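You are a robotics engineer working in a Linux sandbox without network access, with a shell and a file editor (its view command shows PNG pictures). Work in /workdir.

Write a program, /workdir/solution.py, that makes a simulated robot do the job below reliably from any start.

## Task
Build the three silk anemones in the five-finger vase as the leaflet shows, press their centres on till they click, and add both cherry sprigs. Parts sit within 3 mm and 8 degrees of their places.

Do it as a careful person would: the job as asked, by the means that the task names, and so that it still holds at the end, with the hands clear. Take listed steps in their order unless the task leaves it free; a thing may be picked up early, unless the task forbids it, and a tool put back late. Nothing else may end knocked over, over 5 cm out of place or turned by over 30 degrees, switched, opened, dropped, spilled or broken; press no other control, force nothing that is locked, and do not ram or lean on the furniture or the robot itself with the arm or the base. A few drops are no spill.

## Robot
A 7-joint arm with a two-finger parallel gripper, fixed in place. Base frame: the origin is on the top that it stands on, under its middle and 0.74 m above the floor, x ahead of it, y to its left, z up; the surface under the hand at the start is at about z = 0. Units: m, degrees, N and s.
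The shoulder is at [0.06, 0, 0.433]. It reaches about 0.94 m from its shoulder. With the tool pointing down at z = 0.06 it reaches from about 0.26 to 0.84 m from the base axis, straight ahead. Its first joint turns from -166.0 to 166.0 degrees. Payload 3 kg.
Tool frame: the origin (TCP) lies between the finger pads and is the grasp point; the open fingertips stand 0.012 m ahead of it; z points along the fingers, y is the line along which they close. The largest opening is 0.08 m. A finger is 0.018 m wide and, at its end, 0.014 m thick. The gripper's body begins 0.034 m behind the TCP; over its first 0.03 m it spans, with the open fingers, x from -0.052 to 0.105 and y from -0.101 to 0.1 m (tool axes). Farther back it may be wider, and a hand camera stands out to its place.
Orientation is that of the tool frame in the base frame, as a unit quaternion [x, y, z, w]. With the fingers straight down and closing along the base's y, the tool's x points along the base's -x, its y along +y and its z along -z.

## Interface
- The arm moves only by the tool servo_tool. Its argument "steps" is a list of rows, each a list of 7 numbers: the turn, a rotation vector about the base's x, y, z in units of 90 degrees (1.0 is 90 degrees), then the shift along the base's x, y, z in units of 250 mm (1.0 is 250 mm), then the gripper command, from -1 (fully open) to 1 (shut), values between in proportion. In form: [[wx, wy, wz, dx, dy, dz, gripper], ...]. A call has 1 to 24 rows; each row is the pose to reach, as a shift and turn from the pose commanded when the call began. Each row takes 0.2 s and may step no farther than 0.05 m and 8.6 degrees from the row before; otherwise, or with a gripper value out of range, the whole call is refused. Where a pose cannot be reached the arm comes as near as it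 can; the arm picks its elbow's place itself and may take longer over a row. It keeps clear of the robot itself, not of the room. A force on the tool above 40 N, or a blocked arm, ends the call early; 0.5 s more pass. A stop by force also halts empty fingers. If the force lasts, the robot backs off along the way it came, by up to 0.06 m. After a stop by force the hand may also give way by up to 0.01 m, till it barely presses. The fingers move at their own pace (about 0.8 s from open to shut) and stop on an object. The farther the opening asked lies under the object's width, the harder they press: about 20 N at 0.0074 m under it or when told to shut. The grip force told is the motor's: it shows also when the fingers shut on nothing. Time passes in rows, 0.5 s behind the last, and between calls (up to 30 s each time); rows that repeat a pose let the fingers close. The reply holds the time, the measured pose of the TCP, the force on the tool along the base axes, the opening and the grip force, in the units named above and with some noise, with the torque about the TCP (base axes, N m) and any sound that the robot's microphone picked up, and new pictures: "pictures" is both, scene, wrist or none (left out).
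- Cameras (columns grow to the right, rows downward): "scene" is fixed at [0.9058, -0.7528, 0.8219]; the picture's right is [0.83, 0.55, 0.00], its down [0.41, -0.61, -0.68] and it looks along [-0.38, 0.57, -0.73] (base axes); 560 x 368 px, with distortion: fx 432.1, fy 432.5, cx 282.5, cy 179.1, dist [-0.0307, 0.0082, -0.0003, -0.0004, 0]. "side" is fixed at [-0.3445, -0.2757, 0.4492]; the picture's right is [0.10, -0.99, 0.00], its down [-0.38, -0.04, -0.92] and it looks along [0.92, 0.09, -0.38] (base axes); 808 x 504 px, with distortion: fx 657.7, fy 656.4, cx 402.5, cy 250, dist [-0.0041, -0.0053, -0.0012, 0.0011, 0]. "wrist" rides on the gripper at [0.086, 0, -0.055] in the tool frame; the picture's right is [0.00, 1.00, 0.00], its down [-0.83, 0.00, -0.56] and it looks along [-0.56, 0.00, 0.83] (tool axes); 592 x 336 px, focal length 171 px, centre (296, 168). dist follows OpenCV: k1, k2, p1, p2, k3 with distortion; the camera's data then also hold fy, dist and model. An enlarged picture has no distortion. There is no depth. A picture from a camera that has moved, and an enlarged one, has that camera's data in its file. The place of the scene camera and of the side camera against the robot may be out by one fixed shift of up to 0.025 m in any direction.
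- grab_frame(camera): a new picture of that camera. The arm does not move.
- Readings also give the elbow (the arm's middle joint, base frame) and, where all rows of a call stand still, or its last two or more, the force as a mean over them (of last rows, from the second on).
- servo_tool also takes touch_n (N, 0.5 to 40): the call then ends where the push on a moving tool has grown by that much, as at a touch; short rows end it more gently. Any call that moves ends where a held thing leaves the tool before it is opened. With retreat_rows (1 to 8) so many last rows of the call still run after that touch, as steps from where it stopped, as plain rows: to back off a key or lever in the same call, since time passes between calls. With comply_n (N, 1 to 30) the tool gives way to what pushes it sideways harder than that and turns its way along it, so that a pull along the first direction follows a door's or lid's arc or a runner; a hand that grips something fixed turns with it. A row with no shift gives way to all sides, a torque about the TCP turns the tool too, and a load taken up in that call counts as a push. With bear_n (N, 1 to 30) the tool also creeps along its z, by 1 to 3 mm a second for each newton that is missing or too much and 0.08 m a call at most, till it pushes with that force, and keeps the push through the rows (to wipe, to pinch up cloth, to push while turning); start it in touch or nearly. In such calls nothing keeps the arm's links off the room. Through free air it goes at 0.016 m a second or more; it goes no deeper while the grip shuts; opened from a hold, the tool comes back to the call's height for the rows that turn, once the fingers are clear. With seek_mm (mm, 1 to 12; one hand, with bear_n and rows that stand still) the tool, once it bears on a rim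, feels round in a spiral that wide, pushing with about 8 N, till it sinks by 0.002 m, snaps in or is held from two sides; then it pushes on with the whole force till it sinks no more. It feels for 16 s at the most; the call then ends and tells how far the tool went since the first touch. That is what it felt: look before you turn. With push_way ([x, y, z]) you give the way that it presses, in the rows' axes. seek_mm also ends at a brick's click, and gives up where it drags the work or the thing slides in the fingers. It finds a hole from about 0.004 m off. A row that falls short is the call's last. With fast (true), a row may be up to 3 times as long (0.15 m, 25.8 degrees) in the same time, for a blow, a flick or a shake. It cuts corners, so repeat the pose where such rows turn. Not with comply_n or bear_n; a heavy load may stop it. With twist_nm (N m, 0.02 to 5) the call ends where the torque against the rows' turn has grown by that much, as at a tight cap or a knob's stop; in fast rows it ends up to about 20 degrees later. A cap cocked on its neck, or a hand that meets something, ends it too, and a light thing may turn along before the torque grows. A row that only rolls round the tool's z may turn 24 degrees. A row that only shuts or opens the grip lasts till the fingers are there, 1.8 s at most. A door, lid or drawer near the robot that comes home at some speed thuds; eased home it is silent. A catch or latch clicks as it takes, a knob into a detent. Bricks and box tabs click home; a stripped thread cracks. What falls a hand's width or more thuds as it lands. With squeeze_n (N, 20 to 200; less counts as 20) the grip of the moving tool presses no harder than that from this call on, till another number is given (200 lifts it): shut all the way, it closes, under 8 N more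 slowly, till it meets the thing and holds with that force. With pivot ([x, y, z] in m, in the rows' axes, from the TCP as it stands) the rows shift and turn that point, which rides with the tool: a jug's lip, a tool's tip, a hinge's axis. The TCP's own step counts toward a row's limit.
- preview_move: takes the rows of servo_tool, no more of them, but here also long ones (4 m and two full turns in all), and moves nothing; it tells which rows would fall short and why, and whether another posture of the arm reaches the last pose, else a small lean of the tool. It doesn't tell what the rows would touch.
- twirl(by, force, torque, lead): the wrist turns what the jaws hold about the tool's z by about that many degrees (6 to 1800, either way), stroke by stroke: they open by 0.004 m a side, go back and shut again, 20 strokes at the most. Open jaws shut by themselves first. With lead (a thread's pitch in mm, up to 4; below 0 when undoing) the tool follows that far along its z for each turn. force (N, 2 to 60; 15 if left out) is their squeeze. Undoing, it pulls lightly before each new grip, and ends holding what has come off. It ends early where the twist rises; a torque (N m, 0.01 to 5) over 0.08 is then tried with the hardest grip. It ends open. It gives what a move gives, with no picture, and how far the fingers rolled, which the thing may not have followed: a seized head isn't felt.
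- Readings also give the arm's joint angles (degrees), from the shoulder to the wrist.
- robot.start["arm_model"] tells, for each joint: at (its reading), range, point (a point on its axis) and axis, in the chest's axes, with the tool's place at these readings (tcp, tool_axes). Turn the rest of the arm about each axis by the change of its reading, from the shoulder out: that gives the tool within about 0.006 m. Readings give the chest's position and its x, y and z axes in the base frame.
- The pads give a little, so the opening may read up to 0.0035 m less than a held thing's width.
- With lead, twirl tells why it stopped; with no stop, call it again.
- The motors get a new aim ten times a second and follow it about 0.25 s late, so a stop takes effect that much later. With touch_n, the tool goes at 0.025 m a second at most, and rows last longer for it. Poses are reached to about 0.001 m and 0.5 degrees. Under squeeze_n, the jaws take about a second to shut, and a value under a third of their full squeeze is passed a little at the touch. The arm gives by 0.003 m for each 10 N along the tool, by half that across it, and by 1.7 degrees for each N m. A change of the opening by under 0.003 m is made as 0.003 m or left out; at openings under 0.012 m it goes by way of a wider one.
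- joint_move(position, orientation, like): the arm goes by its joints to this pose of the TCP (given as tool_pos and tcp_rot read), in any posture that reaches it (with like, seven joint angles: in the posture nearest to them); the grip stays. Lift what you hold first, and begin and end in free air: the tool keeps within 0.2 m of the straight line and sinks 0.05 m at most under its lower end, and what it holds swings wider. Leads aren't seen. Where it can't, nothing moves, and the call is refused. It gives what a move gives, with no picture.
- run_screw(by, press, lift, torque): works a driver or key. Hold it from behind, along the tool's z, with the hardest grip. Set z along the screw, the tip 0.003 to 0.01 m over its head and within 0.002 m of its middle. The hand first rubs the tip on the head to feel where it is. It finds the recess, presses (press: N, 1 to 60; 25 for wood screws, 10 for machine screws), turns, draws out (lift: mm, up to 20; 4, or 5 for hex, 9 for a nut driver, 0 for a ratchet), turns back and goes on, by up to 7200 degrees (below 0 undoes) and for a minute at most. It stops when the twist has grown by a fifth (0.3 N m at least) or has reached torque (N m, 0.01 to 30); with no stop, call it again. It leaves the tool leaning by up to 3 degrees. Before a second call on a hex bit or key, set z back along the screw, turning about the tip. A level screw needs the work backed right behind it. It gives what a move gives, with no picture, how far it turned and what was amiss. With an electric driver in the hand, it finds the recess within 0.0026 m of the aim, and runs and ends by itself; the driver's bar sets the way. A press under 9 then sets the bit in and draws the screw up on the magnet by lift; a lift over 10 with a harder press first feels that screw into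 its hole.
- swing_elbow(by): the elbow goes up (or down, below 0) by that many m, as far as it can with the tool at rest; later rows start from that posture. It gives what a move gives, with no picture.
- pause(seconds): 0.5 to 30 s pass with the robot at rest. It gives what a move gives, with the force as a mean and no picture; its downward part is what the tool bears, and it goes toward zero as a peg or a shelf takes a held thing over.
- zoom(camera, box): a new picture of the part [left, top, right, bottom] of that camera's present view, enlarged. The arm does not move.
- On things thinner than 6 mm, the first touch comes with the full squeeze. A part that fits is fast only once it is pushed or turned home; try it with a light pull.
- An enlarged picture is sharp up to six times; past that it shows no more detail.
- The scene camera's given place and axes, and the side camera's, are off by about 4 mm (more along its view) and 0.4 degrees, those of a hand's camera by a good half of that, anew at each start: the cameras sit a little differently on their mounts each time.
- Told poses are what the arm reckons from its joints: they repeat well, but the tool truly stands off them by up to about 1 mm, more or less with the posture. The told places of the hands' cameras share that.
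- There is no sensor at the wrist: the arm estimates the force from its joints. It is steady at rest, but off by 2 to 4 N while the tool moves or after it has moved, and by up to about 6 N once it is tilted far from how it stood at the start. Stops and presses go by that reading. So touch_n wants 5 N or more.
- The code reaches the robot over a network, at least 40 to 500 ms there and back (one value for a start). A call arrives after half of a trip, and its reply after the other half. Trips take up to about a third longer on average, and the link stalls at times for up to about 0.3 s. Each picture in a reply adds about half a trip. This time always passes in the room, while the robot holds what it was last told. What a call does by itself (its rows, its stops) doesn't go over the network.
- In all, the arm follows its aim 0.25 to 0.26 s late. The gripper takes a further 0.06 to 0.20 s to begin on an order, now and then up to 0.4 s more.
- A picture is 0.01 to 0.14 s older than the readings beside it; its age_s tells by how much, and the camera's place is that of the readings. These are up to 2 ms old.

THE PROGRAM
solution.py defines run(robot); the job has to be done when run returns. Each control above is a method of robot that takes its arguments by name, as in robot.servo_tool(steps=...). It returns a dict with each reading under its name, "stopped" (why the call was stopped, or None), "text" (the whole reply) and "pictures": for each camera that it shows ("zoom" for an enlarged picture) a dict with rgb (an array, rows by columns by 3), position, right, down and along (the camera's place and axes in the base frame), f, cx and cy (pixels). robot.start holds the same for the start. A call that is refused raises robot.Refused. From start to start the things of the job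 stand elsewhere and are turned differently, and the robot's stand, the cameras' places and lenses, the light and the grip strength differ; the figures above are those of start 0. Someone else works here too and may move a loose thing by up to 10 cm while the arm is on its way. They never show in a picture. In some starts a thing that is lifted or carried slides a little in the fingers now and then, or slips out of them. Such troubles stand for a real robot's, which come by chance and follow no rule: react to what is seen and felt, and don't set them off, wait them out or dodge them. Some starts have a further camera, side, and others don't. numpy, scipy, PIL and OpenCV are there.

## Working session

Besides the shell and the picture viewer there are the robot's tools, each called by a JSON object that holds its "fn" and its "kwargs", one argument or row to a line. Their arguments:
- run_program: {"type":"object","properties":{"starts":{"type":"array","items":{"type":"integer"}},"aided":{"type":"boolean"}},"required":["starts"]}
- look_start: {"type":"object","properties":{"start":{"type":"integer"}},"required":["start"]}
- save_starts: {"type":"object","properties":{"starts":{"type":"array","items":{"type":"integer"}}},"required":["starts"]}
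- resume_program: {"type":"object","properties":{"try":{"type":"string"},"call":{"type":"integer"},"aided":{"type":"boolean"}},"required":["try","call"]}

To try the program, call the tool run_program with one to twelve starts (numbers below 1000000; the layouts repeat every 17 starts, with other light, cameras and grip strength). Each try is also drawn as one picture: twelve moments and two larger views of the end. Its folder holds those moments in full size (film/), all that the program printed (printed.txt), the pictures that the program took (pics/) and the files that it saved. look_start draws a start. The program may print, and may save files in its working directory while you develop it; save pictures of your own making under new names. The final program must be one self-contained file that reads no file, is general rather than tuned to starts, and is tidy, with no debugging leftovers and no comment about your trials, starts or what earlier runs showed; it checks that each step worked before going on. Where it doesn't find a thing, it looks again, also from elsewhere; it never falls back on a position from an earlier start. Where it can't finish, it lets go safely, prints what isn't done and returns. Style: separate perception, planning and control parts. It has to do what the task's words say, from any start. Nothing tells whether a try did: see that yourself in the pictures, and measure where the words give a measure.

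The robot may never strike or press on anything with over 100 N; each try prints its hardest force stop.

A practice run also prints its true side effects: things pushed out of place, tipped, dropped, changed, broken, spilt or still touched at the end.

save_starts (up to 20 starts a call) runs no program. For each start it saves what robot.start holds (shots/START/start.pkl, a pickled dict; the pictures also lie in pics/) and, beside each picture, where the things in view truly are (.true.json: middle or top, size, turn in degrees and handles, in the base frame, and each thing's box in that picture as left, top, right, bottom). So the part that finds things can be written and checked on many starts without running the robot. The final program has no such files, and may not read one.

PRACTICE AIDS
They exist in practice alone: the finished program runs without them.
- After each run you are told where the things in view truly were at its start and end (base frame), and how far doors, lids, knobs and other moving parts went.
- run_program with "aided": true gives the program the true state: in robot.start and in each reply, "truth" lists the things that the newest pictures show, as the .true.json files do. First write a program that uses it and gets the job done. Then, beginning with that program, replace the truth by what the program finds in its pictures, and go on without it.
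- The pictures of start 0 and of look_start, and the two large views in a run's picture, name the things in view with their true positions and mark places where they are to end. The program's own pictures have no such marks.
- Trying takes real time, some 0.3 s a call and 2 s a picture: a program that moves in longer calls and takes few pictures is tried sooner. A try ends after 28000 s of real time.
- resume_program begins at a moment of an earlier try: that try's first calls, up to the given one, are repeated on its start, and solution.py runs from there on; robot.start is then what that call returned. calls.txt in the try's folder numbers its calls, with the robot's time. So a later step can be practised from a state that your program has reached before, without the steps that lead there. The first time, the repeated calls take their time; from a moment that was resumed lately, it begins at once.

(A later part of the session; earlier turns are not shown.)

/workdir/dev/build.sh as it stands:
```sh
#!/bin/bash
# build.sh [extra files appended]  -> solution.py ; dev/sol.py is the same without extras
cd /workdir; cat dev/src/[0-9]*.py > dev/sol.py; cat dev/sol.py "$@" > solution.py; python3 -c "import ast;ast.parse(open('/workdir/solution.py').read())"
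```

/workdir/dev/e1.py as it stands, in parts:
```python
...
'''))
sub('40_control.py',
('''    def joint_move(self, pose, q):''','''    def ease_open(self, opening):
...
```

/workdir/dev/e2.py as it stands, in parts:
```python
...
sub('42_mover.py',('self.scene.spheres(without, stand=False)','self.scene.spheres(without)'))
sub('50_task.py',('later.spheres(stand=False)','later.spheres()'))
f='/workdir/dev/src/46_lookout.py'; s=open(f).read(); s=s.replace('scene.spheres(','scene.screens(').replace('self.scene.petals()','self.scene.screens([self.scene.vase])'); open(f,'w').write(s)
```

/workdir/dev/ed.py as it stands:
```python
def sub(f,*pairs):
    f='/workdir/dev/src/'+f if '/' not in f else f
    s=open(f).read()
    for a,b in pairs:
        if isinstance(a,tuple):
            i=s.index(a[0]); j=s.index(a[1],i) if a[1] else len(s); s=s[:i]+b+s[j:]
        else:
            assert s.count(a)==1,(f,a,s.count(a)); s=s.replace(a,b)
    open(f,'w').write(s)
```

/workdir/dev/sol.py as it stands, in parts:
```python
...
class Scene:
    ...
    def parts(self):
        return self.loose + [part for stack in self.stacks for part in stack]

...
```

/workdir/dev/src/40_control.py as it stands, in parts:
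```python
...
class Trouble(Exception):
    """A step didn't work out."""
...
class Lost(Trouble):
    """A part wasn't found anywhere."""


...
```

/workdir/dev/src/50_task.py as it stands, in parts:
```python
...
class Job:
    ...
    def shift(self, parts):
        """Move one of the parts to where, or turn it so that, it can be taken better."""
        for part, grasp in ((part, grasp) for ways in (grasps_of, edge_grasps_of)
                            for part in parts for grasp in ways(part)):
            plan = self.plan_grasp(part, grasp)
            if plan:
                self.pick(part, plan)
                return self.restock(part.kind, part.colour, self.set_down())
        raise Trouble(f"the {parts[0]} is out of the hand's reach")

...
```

```bash
cd /workdir; cat dev/src/30_kinematics.py
```

```text
# ======================================================================================
# Planning: the arm's kinematics and its shape
# ======================================================================================

def spins(axis, angles):
    """Rotations about one axis by many angles."""
    x, y, z = axis
    k = np.array([[0, -z, y], [z, 0, -x], [-y, x, 0]])
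    angles = np.asarray(angles)[..., None, None]
    return np.eye(3) + np.sin(angles) * k + (1 - np.cos(angles)) * (k @ k)


def apply(rotations, vectors):
    return (rotations @ np.asarray(vectors)[..., None])[..., 0]


def swing(axis, start, end):
    """Angle about the axis that turns start towards end."""
    start, end = (v - np.multiply.outer(v @ axis, axis) for v in (start, end))
    return np.arctan2(np.cross(start, end) @ axis, np.sum(start * end, -1))


def swings_to_dot(axis, vector, other, value):
    """Both angles about the axis after which vector . other is the value; NaN if none."""
    fixed = (vector @ axis) * (other @ axis)
    size = np.linalg.norm(np.cross(vector, axis), axis=-1) * np.linalg.norm(np.cross(other, axis), axis=-1)
    ratio = (value - fixed) / np.maximum(size, 1e-12)
    spread = np.where(np.abs(ratio) <= 1, np.arccos(np.clip(ratio, -1, 1)), np.nan)
    middle = swing(axis, vector, other)
    return middle + spread, middle - spread


class Kinematics:
    """Forward and inverse kinematics from the arm's own description; angles in radians."""

    SQUARE = np.radians([0.0, 0.0, 0.0, 90.0, 0.0, 90.0, 0.0])   # upper arm up, forearm level
    ROLLS = np.radians(np.arange(-204.0, 119.0, 4.0))
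    # Spheres round the links in the square posture: link, middle from the shoulder, radius.
    SPHERES = np.array([
        (0, 0.0, 0.0, -0.305, 0.074), (0, 0.0, 0.0, -0.27, 0.078), (0, 0.0, 0.0, -0.235, 0.078),
        (0, -0.07, 0.0, -0.29, 0.085), (0, 0.0, 0.0, -0.195, 0.075),
        (0, 0.0, 0.0, -0.15, 0.07), (1, 0.0, -0.02, -0.08, 0.064), (1, 0.0, -0.03, 0.0, 0.063),
        (1, 0.0, -0.075, 0.0, 0.06), (2, 0.0, 0.03, 0.0, 0.063), (2, 0.0, 0.075, 0.0, 0.06),
        (2, 0.0, 0.02, 0.08, 0.064), (2, 0.0, 0.0, 0.16, 0.062),
        (3, 0.0, 0.0, 0.23, 0.065), (3, 0.083, 0.06, 0.316, 0.062), (4, 0.083, -0.06, 0.316, 0.062),
        (4, 0.17, 0.0, 0.398, 0.065), (5, 0.24, 0.0, 0.398, 0.06), (5, 0.3, 0.05, 0.398, 0.05),
        (5, 0.35, 0.08, 0.398, 0.04), (5, 0.4, 0.085, 0.398, 0.04), (5, 0.4665, 0.078, 0.398, 0.056),
        (5, 0.4665, 0.035, 0.398, 0.056), (6, 0.4665, -0.005, 0.398, 0.056),
        (6, 0.51, -0.005, 0.398, 0.056), (6, 0.5545, 0.0, 0.435, 0.05), (6, 0.5545, 0.0, 0.385, 0.05)])
    TRUNK, FOREARM = slice(0, 13), slice(18, None)

    def __init__(self, start):
        model = start["arm_model"]
        chest = Pose(np.array(start["chest position"]), np.array(start["chest axes"]).T)
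        self.limits = np.radians(model["range"])
        self.rest = np.radians(model["at"])
        self.points = chest.to_base(model["point"])
        self.axes = unit(np.array(model["axis"]) @ chest.R.T)
        self.tool = Pose(chest.to_base(model["tcp"]), chest.R @ np.array(model["tool_axes"]).T)
        R, t = self.links(self.SQUARE)
        self.tool = Pose(R[7] @ self.tool.p + t[7], R[7] @ self.tool.R)
        self.points, self.axes = apply(R[:7], self.points) + t[:7], apply(R[:7], self.axes)
        self.rest = self.SQUARE
        self.shoulder, self.elbow, self.wrist = self.points[[1, 3, 5]]

    def links(self, q):
        """Turn and shift of the base and of each link."""
        q = np.asarray(q)
        R, t = [np.broadcast_to(np.eye(3), q.shape[:-1] + (3, 3))], [np.zeros(q.shape[:-1] + (3,))]
        for i in range(7):
            step = spins(self.axes[i], q[..., i] - self.rest[i])
            t.append(t[-1] + apply(R[-1], self.points[i] - step @ self.points[i]))
            R.append(R[-1] @ step)
        return np.stack(R, -3), np.stack(t, -2)

    def forward(self, q):
        R, t = self.links(q)
        return Pose(R[..., 7, :, :] @ self.tool.p + t[..., 7, :], R[..., 7, :, :] @ self.tool.R)

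    def spheres(self, q):
        R, t = self.links(q)
        link = self.SPHERES[:, 0].astype(int)
        return apply(R[..., link, :, :], self.shoulder + self.SPHERES[:, 1:4]) + t[..., link, :]

    def inverse(self, pose, margin=np.radians(1.5), rolls=ROLLS):
        """The postures that reach the pose, one row each, sampled over the last joint."""
        a, shoulder, wrist = self.axes, self.shoulder, self.wrist
        whole = pose.R @ self.tool.R.T
        undo = spins(a[6], -rolls)
        R = whole @ undo
        centre = pose.p + (self.points[6] + undo @ (wrist - self.points[6]) - self.tool.p) @ whole.T
        upper, fore = shoulder - self.elbow, wrist - self.elbow
        span = np.sum((centre - shoulder) ** 2, -1)
        bends = swings_to_dot(a[3], fore, upper, (upper @ upper + fore @ fore - span) / 2)
        seen = apply(np.swapaxes(R, -1, -2), shoulder - centre)
        found = []
        for q4 in bends:
            R4 = spins(a[3], q4)
            held = self.elbow + np.swapaxes(R4, -1, -2) @ upper - wrist
            for q6 in swings_to_dot(a[5], seen, a[4], held @ a[4]):
                R6 = spins(a[5], q6)
                q5 = swing(a[4], apply(R6, seen), held)
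                R123 = R @ np.swapaxes(R4 @ spins(a[4], q5) @ R6, -1, -2)
                arm = R123 @ a[2]
                for q2 in swings_to_dot(a[1], a[2], a[0], arm @ a[0]):
                    R2 = spins(a[1], q2)
                    q1 = swing(a[0], R2 @ a[2], arm)
                    rest = np.swapaxes(spins(a[0], q1) @ R2, -1, -2) @ R123
                    q3 = swing(a[2], a[1], rest @ a[1])
                    found.append(np.stack([q1, q2, q3, q4, q5, q6, rolls], -1))
        q = np.concatenate(found) + self.SQUARE
        middle = self.limits.mean(1)
        q = (q - middle + np.pi) % (2 * np.pi) - np.pi + middle
        return q[np.all((q > self.limits[:, 0] + margin) & (q < self.limits[:, 1] - margin), 1)]

    def strain(self, q):
        """Low for an upright, untwisted posture that is far from the joints' ends."""
        room = np.minimum(q - self.limits[:, 0], self.limits[:, 1] - q)
        tight = np.maximum(0, 1 - room / np.radians(10)) ** 2
        stretched = np.maximum(0, 1 - (q[..., 3] - np.radians(27)) / np.radians(25)) ** 2
        lean = np.sin(q[..., 1]) * np.sin(q[..., 2])
        return 0.25 * q[..., 2] ** 2 + 6 * lean ** 2 + 0.6 * q[..., 4] ** 2 + tight.sum(-1) + stretched


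def hand_boxes(opening):
    """The hand as boxes in the tool frame: low corner and high corner. The first two are the pads."""
    y = opening / 2
    fingers = [((-0.009, y, -0.009), (0.009, y + 0.015, 0.012)),
               ((-0.0105, y, -0.02), (0.0105, y + 0.023, -0.005)),
               ((-0.0105, y, -0.036), (0.0105, y + 0.027, -0.018))]
    boxes = []
    for low, high in fingers:
        boxes += [(low, high), ((low[0], -high[1], low[2]), (high[0], -low[1], high[2]))]
    return np.array(boxes + [
        ((-0.021, -0.102, -0.125), (0.021, 0.104, -0.034)), ((-0.031, -0.05, -0.11), (0.031, 0.05, -0.06)),
        ((-0.053, -0.03, -0.082), (-0.02, 0.03, -0.044)), ((0.074, -0.014, -0.085), (0.107, 0.014, -0.046)),
        ((0.02, -0.007, -0.102), (0.08, 0.007, -0.068)), ((-0.044, -0.044, -0.17), (0.044, 0.044, -0.106)),
        ((0.0, -0.086, -0.152), (0.075, 0.0, -0.106))])


CORNERS = np.array([(i, j, k) for i in (0, 1) for j in (0, 1) for k in (0, 1)])


def box_gaps(boxes, points):
    """Distance from each point to the nearest of the boxes."""
    best = np.full(points.shape[:-1], np.inf, np.float32)
    coordinates = np.moveaxis(points, -1, 0).astype(np.float32, order="C")
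    for box in boxes.astype(np.float32):
        np.minimum(best, sum((x - np.clip(x, low, high)) ** 2 for x, low, high in zip(coordinates, *box)), out=best)
    return np.sqrt(best)


@dataclass
class Load:
    """A held part, in tool axes."""
    kind: Kind
    held: Spot

    @cached_property
    def points(self):
        return np.vstack([circle(self.held.at(height), self.held.axis, radius, 12)
                          for height, radius in self.kind.outline])

    def gaps(self, points):
        height = (points - self.held.foot) @ self.held.axis
        out = np.linalg.norm(points - self.held.at(height), axis=-1)
        return np.min([np.hypot(np.maximum(out - max(a, b), 0), height - np.clip(height, low, high))
                       for (low, a), (high, b) in zip(self.kind.outline, self.kind.outline[1:])], 0)


STAND = ((-0.24, -0.13, 0.07), (0.155, 0.22, 0.1))   # the plate that carries the arm, as a box


def robot_stand():
    """The plate that carries the arm and the round foot under it, as spheres."""
    low, high = np.array(STAND) + [[0.004], [-0.004]]
    length, width, thickness = np.diag(high - low)
    sides = [sheet(corner, edge, thickness, 0.012) for corner, edge in
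             ((low, length), (low, width), (low + width, length), (low + length, width))]
    top = sheet(low + 0.011, length * 0.94, width * 0.94, 0.024)
    foot = circle(np.array([0.0, 0.0, 0.035]), UP, 0.105, 36)
    mast = segment([-0.19, 0.17, 0.1], [-0.19, 0.17, 0.9], 0.04)
    return np.vstack([balls(np.vstack(sides), 0.007), balls(top, 0.018), balls(foot, 0.03), balls(mast, 0.04)])


class Space:
    """Obstacles (spheres, walls, the table top and the arm's stand) and the gaps that the robot keeps from them."""

    ARM_MARGIN = 0.012       # extra room for the links, as the arm picks its elbow's place itself
    OWN_MARGIN = 0.03        # the arm stops by itself when it comes this near its own trunk
    TABLE_CREDIT = 0.004     # the table's height is known better than the places of things

    def __init__(self, kinematics, spheres, walls=(), table=None):
        self.kin, self.walls, self.table = kinematics, list(walls), table
        self.spheres = np.vstack([robot_stand(), np.reshape(spheres, (-1, 4))])

    def _near(self, points, reach):
        points = points.reshape(-1, 3)
        centres = self.spheres[:, :3]
        inside = np.all((centres > points.min(0) - reach) & (centres < points.max(0) + reach), 1)
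        return self.spheres[inside]

    def hand_gap(self, poses, opening, load=None, low_pads=False):
        """Least gap of the hand and its load for each of many poses."""
        boxes = hand_boxes(opening)
        own = np.vstack([*boxes[:, CORNERS, np.arange(3)]] + ([load.points] if load else []))
        bounds = np.array([(own.min(0), own.max(0))])
        corners = poses.p[:, None] + own @ np.swapaxes(poses.R, 1, 2)
        gap = corners[:, 16 if low_pads else 0:, 2].min(1) + self.TABLE_CREDIT
        for point, normal in self.walls:
            gap = np.minimum(gap, ((corners - point) @ normal).min(1))
        for at in range(0, len(gap), 32):
            some = slice(at, at + 32)
            near = self._near(corners[some], 0.06)
            if len(near):
                local = (near[:, :3] - poses.p[some, None]) @ poses.R[some]
                gaps = box_gaps(bounds, local) - near[:, 3]
                close = gaps < 0.05
                exact = np.minimum(box_gaps(boxes, local[close]), load.gaps(local[close]) if load else np.inf)
                gaps[close] = exact - np.broadcast_to(near[:, 3], close.shape)[close]
                gap[some] = np.minimum(gap[some], gaps.min(1))
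        return np.minimum(gap, 0.05)

    def arm_gap(self, q, opening=0.08):
        """Least gap of the links from the room, and of the hand and forearm from the trunk."""
        kin = self.kin
        centres, radii = kin.spheres(q), kin.SPHERES[:, 4]
        trunk, moving = centres[:, kin.TRUNK], centres[:, kin.TRUNK.stop:]
        sizes = radii[kin.TRUNK.stop:] + self.ARM_MARGIN
        gap = (moving[..., 2] - sizes).min(1)
        for point, normal in self.walls:
            gap = np.minimum(gap, ((moving - point) @ normal - sizes).min(1))
        near = self._near(moving, 0.13)
        if len(near):
            apart = (cdist(moving.reshape(-1, 3), near[:, :3]) - near[:, 3]).min(1)
            gap = np.minimum(gap, (apart.reshape(len(q), -1) - sizes).min(1))
        apart = np.linalg.norm(centres[:, kin.FOREARM, None] - trunk[:, None], axis=-1)
        gap = np.minimum(gap, (apart - radii[kin.FOREARM, None] - radii[kin.TRUNK]).min((1, 2)) - self.OWN_MARGIN)
        tool = kin.forward(q)
        own = box_gaps(hand_boxes(opening), (trunk - tool.p[:, None]) @ tool.R) - radii[kin.TRUNK]
        return np.minimum(np.minimum(gap, own.min(1) - 0.8 * self.OWN_MARGIN), 0.05)

    def gap(self, q, opening, load=None):
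        return np.minimum(self.arm_gap(q, opening), self.hand_gap(self.kin.forward(q), opening, load))

    def sight_gap(self, eyes, target):
        """How far the line from each eye to its target, or to the one target, passes from the obstacles."""
        near = self._near(np.vstack([eyes, target]), 0.04)
        if not len(near):
            return np.full(len(eyes), 0.05)
        way, rel = eyes - target, near[:, None, :3] - target
        share = np.clip(np.sum(rel * way, -1) / np.sum(way * way, 1), 0, 1)
        return (np.linalg.norm(rel - share[..., None] * way, axis=-1) - near[:, 3:]).min(0)

    def hazard(self, points):
        """How likely a part that drops from each point is to go over the table's edge, or on or against a thing."""
        scatter = 0.025 + 0.2 * np.maximum(points[..., 2], 0)
        apart = cKDTree(self.spheres[:, :2]).query(points[..., :2])[0]
        return np.exp(-np.maximum(self.table.room(points), 0) / scatter) + 0.25 * np.exp(-apart / scatter)

    def posture(self, poses, opening, near, need=0.003):
        """The best posture at the first pose from which the arm can follow the others: (cost, q)."""
        kin = self.kin
        q = kin.inverse(poses[0])
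        if not len(q):
            return None
        cost = kin.strain(q) + 0.03 * np.sum((q - near) ** 2, 1)
        best = np.argsort(cost)[:24]
        q, cost = q[best], cost[best]
        gap = self.arm_gap(q, opening)
        for pose in poses[1:]:
            later = kin.inverse(pose)
            if not len(later):
                return None
            apart = np.abs(q[:, None] - later)
            apart[..., [0, 2]] *= np.clip(np.abs(q[:, None, 1:2]) * 2, 0.3, 1)
            follow = later[apart.max(2).argmin(1)]
            gap = np.minimum(gap, self.arm_gap(follow, opening))
            cost = cost + 0.5 * kin.strain(follow) + np.where(apart.max(2).min(1) > 0.45, np.inf, 0)
        cost = np.where(gap >= need, cost + np.maximum(0, 1 - gap / 0.025) ** 2, np.inf)
        return (cost.min(), q[cost.argmin()]) if np.isfinite(cost.min()) else None


class PathPlanner:
    """A short way through joint space between two postures that keeps a margin from things."""

    LEVERS = np.array([0.7, 0.7, 0.4, 0.5, 0.3, 0.35, 0.12])   # the most that a radian moves the hand

    def __init__(self, space, opening, load, start, goal, margin):
        self.space, self.kin, self.opening, self.load, self.margin = space, space.kin, opening, load, margin
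        self.ends = np.array([start, goal])
        self.end_poses, self.end_gaps = self.kin.forward(self.ends), space.gap(self.ends, opening, load)

    def _clear(self, q):
        """Near an end that stands closer to things than the margin, that much gap will do."""
        tool, ends = self.kin.forward(q), self.end_poses
        apart = (np.linalg.norm(tool.p[:, None] - ends.p, axis=-1)
                 + 0.1 * np.linalg.norm(tool.R[:, None] - ends.R, axis=(2, 3)))
        need = np.minimum(self.margin, (self.end_gaps + 5 * self.margin * apart).min(1) - 0.002)
        return self.space.gap(q, self.opening, self.load) >= need

    def _steps(self, a, b):
        return np.linspace(a, b, int(np.abs(b - a) @ self.LEVERS / 0.015) + 3)

    def _free(self, a, b):
        q = self._steps(a, b)
        return self._clear(q[2::6]).all() and self._clear(q).all()

    def _nearest(self, pose, q):
        """The posture at the pose that is most like this one, in a list; empty if there is none."""
        options = self.kin.inverse(pose, np.radians(2.5))
        return list(options[np.argsort(np.sum((options - q) ** 2, 1) + 0.3 * self.kin.strain(options))[:1]])

    def _lifted(self, q):
        pose = self.kin.forward(q)
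        out = unit((pose.p - self.kin.shoulder) * [1, 1, 0])
        reach = (pose.p - self.kin.shoulder) @ out
        upright = frame_about(-pose.R[:, 2]).T @ pose.R
        found = []
        for height in (0.05, 0.1, 0.16, 0.23, 0.32):
            ease = out * np.clip(np.clip(reach, 0.38, 0.65) - reach, -height, height)
            for option in (pose.shifted(UP * height), pose.shifted(-pose.R[:, 2] * height),
                           pose.shifted(UP * height + ease), Pose(pose.p + UP * height + ease, upright)):
                found += self._nearest(option, q) if option.p[2] < 0.56 else []
        return found

    def _lengths(self, nodes):
        places = self.kin.forward(nodes).p
        return (np.linalg.norm((nodes[:, None] - nodes) * [1, 1, 0.6, 0.8, 0.5, 0.6, 0.3], axis=-1)
                + 4 * np.linalg.norm(places[:, None] - places, axis=-1) + 0.25)

    def _shortest(self, between):
        """The shortest free way from end to end over any of these postures."""
        between = np.reshape(between, (-1, 7))
        nodes = np.vstack([self.ends, between[self._clear(between)]]) if len(between) else self.ends
        length, checked = self._lengths(nodes), set()
        for _ in range(120):
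            cost, before = dijkstra(length, indices=0, return_predecessors=True)
            if not np.isfinite(cost[1]):
                return None
            way = [1]
            while way[0] != 0:
                way.insert(0, before[way[0]])
            for i, j in zip(way, way[1:]):
                if (i, j) not in checked and not self._free(nodes[i], nodes[j]):
                    length[i, j] = length[j, i] = 0
                    break
                checked.add((i, j))
            else:
                return list(nodes[way])
        return None

    def _grow(self, tree, target, most):
        """Grow a tree (a list of ways from its root) towards a posture; the new way, if any."""
        way = min(tree, key=lambda way: np.abs(way[-1] - target) @ self.LEVERS)
        q = self._steps(way[-1], target)[1:most]
        count = np.append(self._clear(q), False).argmin()
        if count:
            tree.append(way + [q[count - 1]])
        return tree[-1] if count else None

    def _explored(self):
        """A way found by growing random trees from both ends, then straightened."""
        random, trees = np.random.default_rng(0), [[[q]] for q in self.ends]
        for round_ in range(500):
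            side = round_ % 2
            middle = self.ends[0] + random.random() * (self.ends[1] - self.ends[0])
            target = middle + random.normal([0, -0.3, 0, -0.3, 0, 0.3, 0], [0.5, 0.4, 0.3, 0.4, 0.3, 0.5, 0.9])
            here = self._grow(trees[side], np.clip(target, *(self.kin.limits + [0.05, -0.05]).T), 12)
            there = here and self._grow(trees[1 - side], here[-1], None)
            if there and np.allclose(there[-1], here[-1]):
                way = there + here[-2::-1] if side else here + there[-2::-1]
                return self._straightened(way, random)
        return None

    def _straightened(self, way, random):
        for _ in range(80):
            i, j = np.sort(random.integers(0, len(way) - 1, 2))
            a, b = (way[k] + random.random() * (way[k + 1] - way[k]) for k in (i, j))
            if j > i and self._free(a, b):
                way = way[:i + 1] + [a, b] + way[j + 1:]
        kept = [0]
        while kept[-1] < len(way) - 1:
            kept.append(next((j for j in range(len(way) - 1, kept[-1] + 1, -1)
                              if self._free(way[kept[-1]], way[j])), kept[-1] + 1))
        return [way[k] for k in kept]

    def _hops(self, a, b):
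        """Split a straight joint move till the tool stays near its straight line."""
        p = self.kin.forward(np.linspace(a, b, 9)).p
        bulge = np.linalg.norm(p - np.linspace(p[0], p[-1], 9), axis=1).max()
        if bulge < 4 * self.margin and p[:, 2].min() > min(p[0, 2], p[-1, 2]) - 0.025 and np.abs(b - a).max() < 2.4:
            return [b]
        return self._hops(a, (a + b) / 2) + self._hops((a + b) / 2, b)

    def _way(self, trail):
        """The postures to pass through; the trail shows the way out of a corner."""
        way = self._shortest([])
        if way is not None:
            return way
        lifted = [q for end in self.ends for q in self._lifted(end) if self._free(end, q)]
        aside = [end + np.eye(7)[0] * swing for end in self.ends for swing in (-0.7, -0.35, 0.35, 0.7)]
        return (self._shortest(lifted)
                or self._shortest(lifted + aside + [q for side in aside for q in self._lifted(side)[2::4]])
                or self._shortest(lifted + trail[-25:])
                or self._explored())

    def plan(self, trail):
        """The postures to go to one by one, the goal last; None if there is no way."""
        way = self._way(trail)
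        return way and [q for a, b in zip(way, way[1:]) for q in self._hops(a, b)]


class CarryPlanner(PathPlanner):
    """A way on which a load comes to little harm if it drops: low, over free table and in short, slow hops."""

    HOP = 0.04

    def _places(self, q):
        tool = self.kin.forward(q)
        return tool.p + tool.R @ self.load.held.foot

    def _lengths(self, nodes):
        places = self._places(np.linspace(nodes[:, None], nodes, 7))
        runs = np.linalg.norm(np.diff(places, axis=0), axis=-1)
        return super()._lengths(nodes) + 60 * np.sum(runs * self.space.hazard((places[1:] + places[:-1]) / 2), 0)

    def _sheltered(self):
        """Postures beside the straight way, most of them nearer to the table's middle."""
        table, ends, found = self.space.table, self._places(self.ends), []
        low, high = np.sort(ends[:, 2])
        for share in (0.0, 0.25, 0.5, 0.75, 1.0):
            q, place = (pair[0] + share * (pair[1] - pair[0]) for pair in (self.ends, ends))
            R, inward = self.kin.forward(q).R, -np.sign(table.local(place)[1]) * table.across
            for aside, height in product((-0.07, 0.0, 0.08, 0.16), (low, (low + high) / 2, high + 0.01, high + 0.1)):
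                target = place * [1, 1, 0] + inward * aside + UP * height
                found += self._nearest(Pose(target - R @ self.load.held.foot, R), q)
        return found

    def _way(self, trail):
        way = super()._way(trail)
        if way is None or np.linalg.norm(np.subtract(*self._places(self.ends))) < 2 * self.HOP:
            return way
        return self._shortest(way[1:-1] + self._sheltered()) or way

    def _hops(self, a, b):
        run = np.linalg.norm(np.diff(self._places(np.linspace(a, b, 9)), axis=0), axis=1).sum()
        q = np.linspace(a, b, int(run / self.HOP) + 2)
        return [hop for a, b in zip(q, q[1:]) for hop in PathPlanner._hops(self, a, b)]


def find_way(space, opening, load, start, goal, trail):
    for margin in (0.022, 0.008):
        way = (CarryPlanner if load else PathPlanner)(space, opening, load, start, goal, margin).plan(trail)
        if way:
            return way
    return None
```

```bash
cd /workdir/dev; cat > e.py <<'E'
from ed import sub
sub('50_task.py',("""        raise Trouble(f"the {parts[0]} is out of the hand's reach")""","""        raise Lost("it is out of the hand's reach")"""))
sub('40_control.py',('''"""A part wasn't found anywhere."""''','''"""A part is nowhere that the hand could take it from."""'''))
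E
python3 e.py; cd ..; dev/build.sh dev/dbg.py; python3 -c "import solution"; rm -f log.txt
```

```text
(no output)
```

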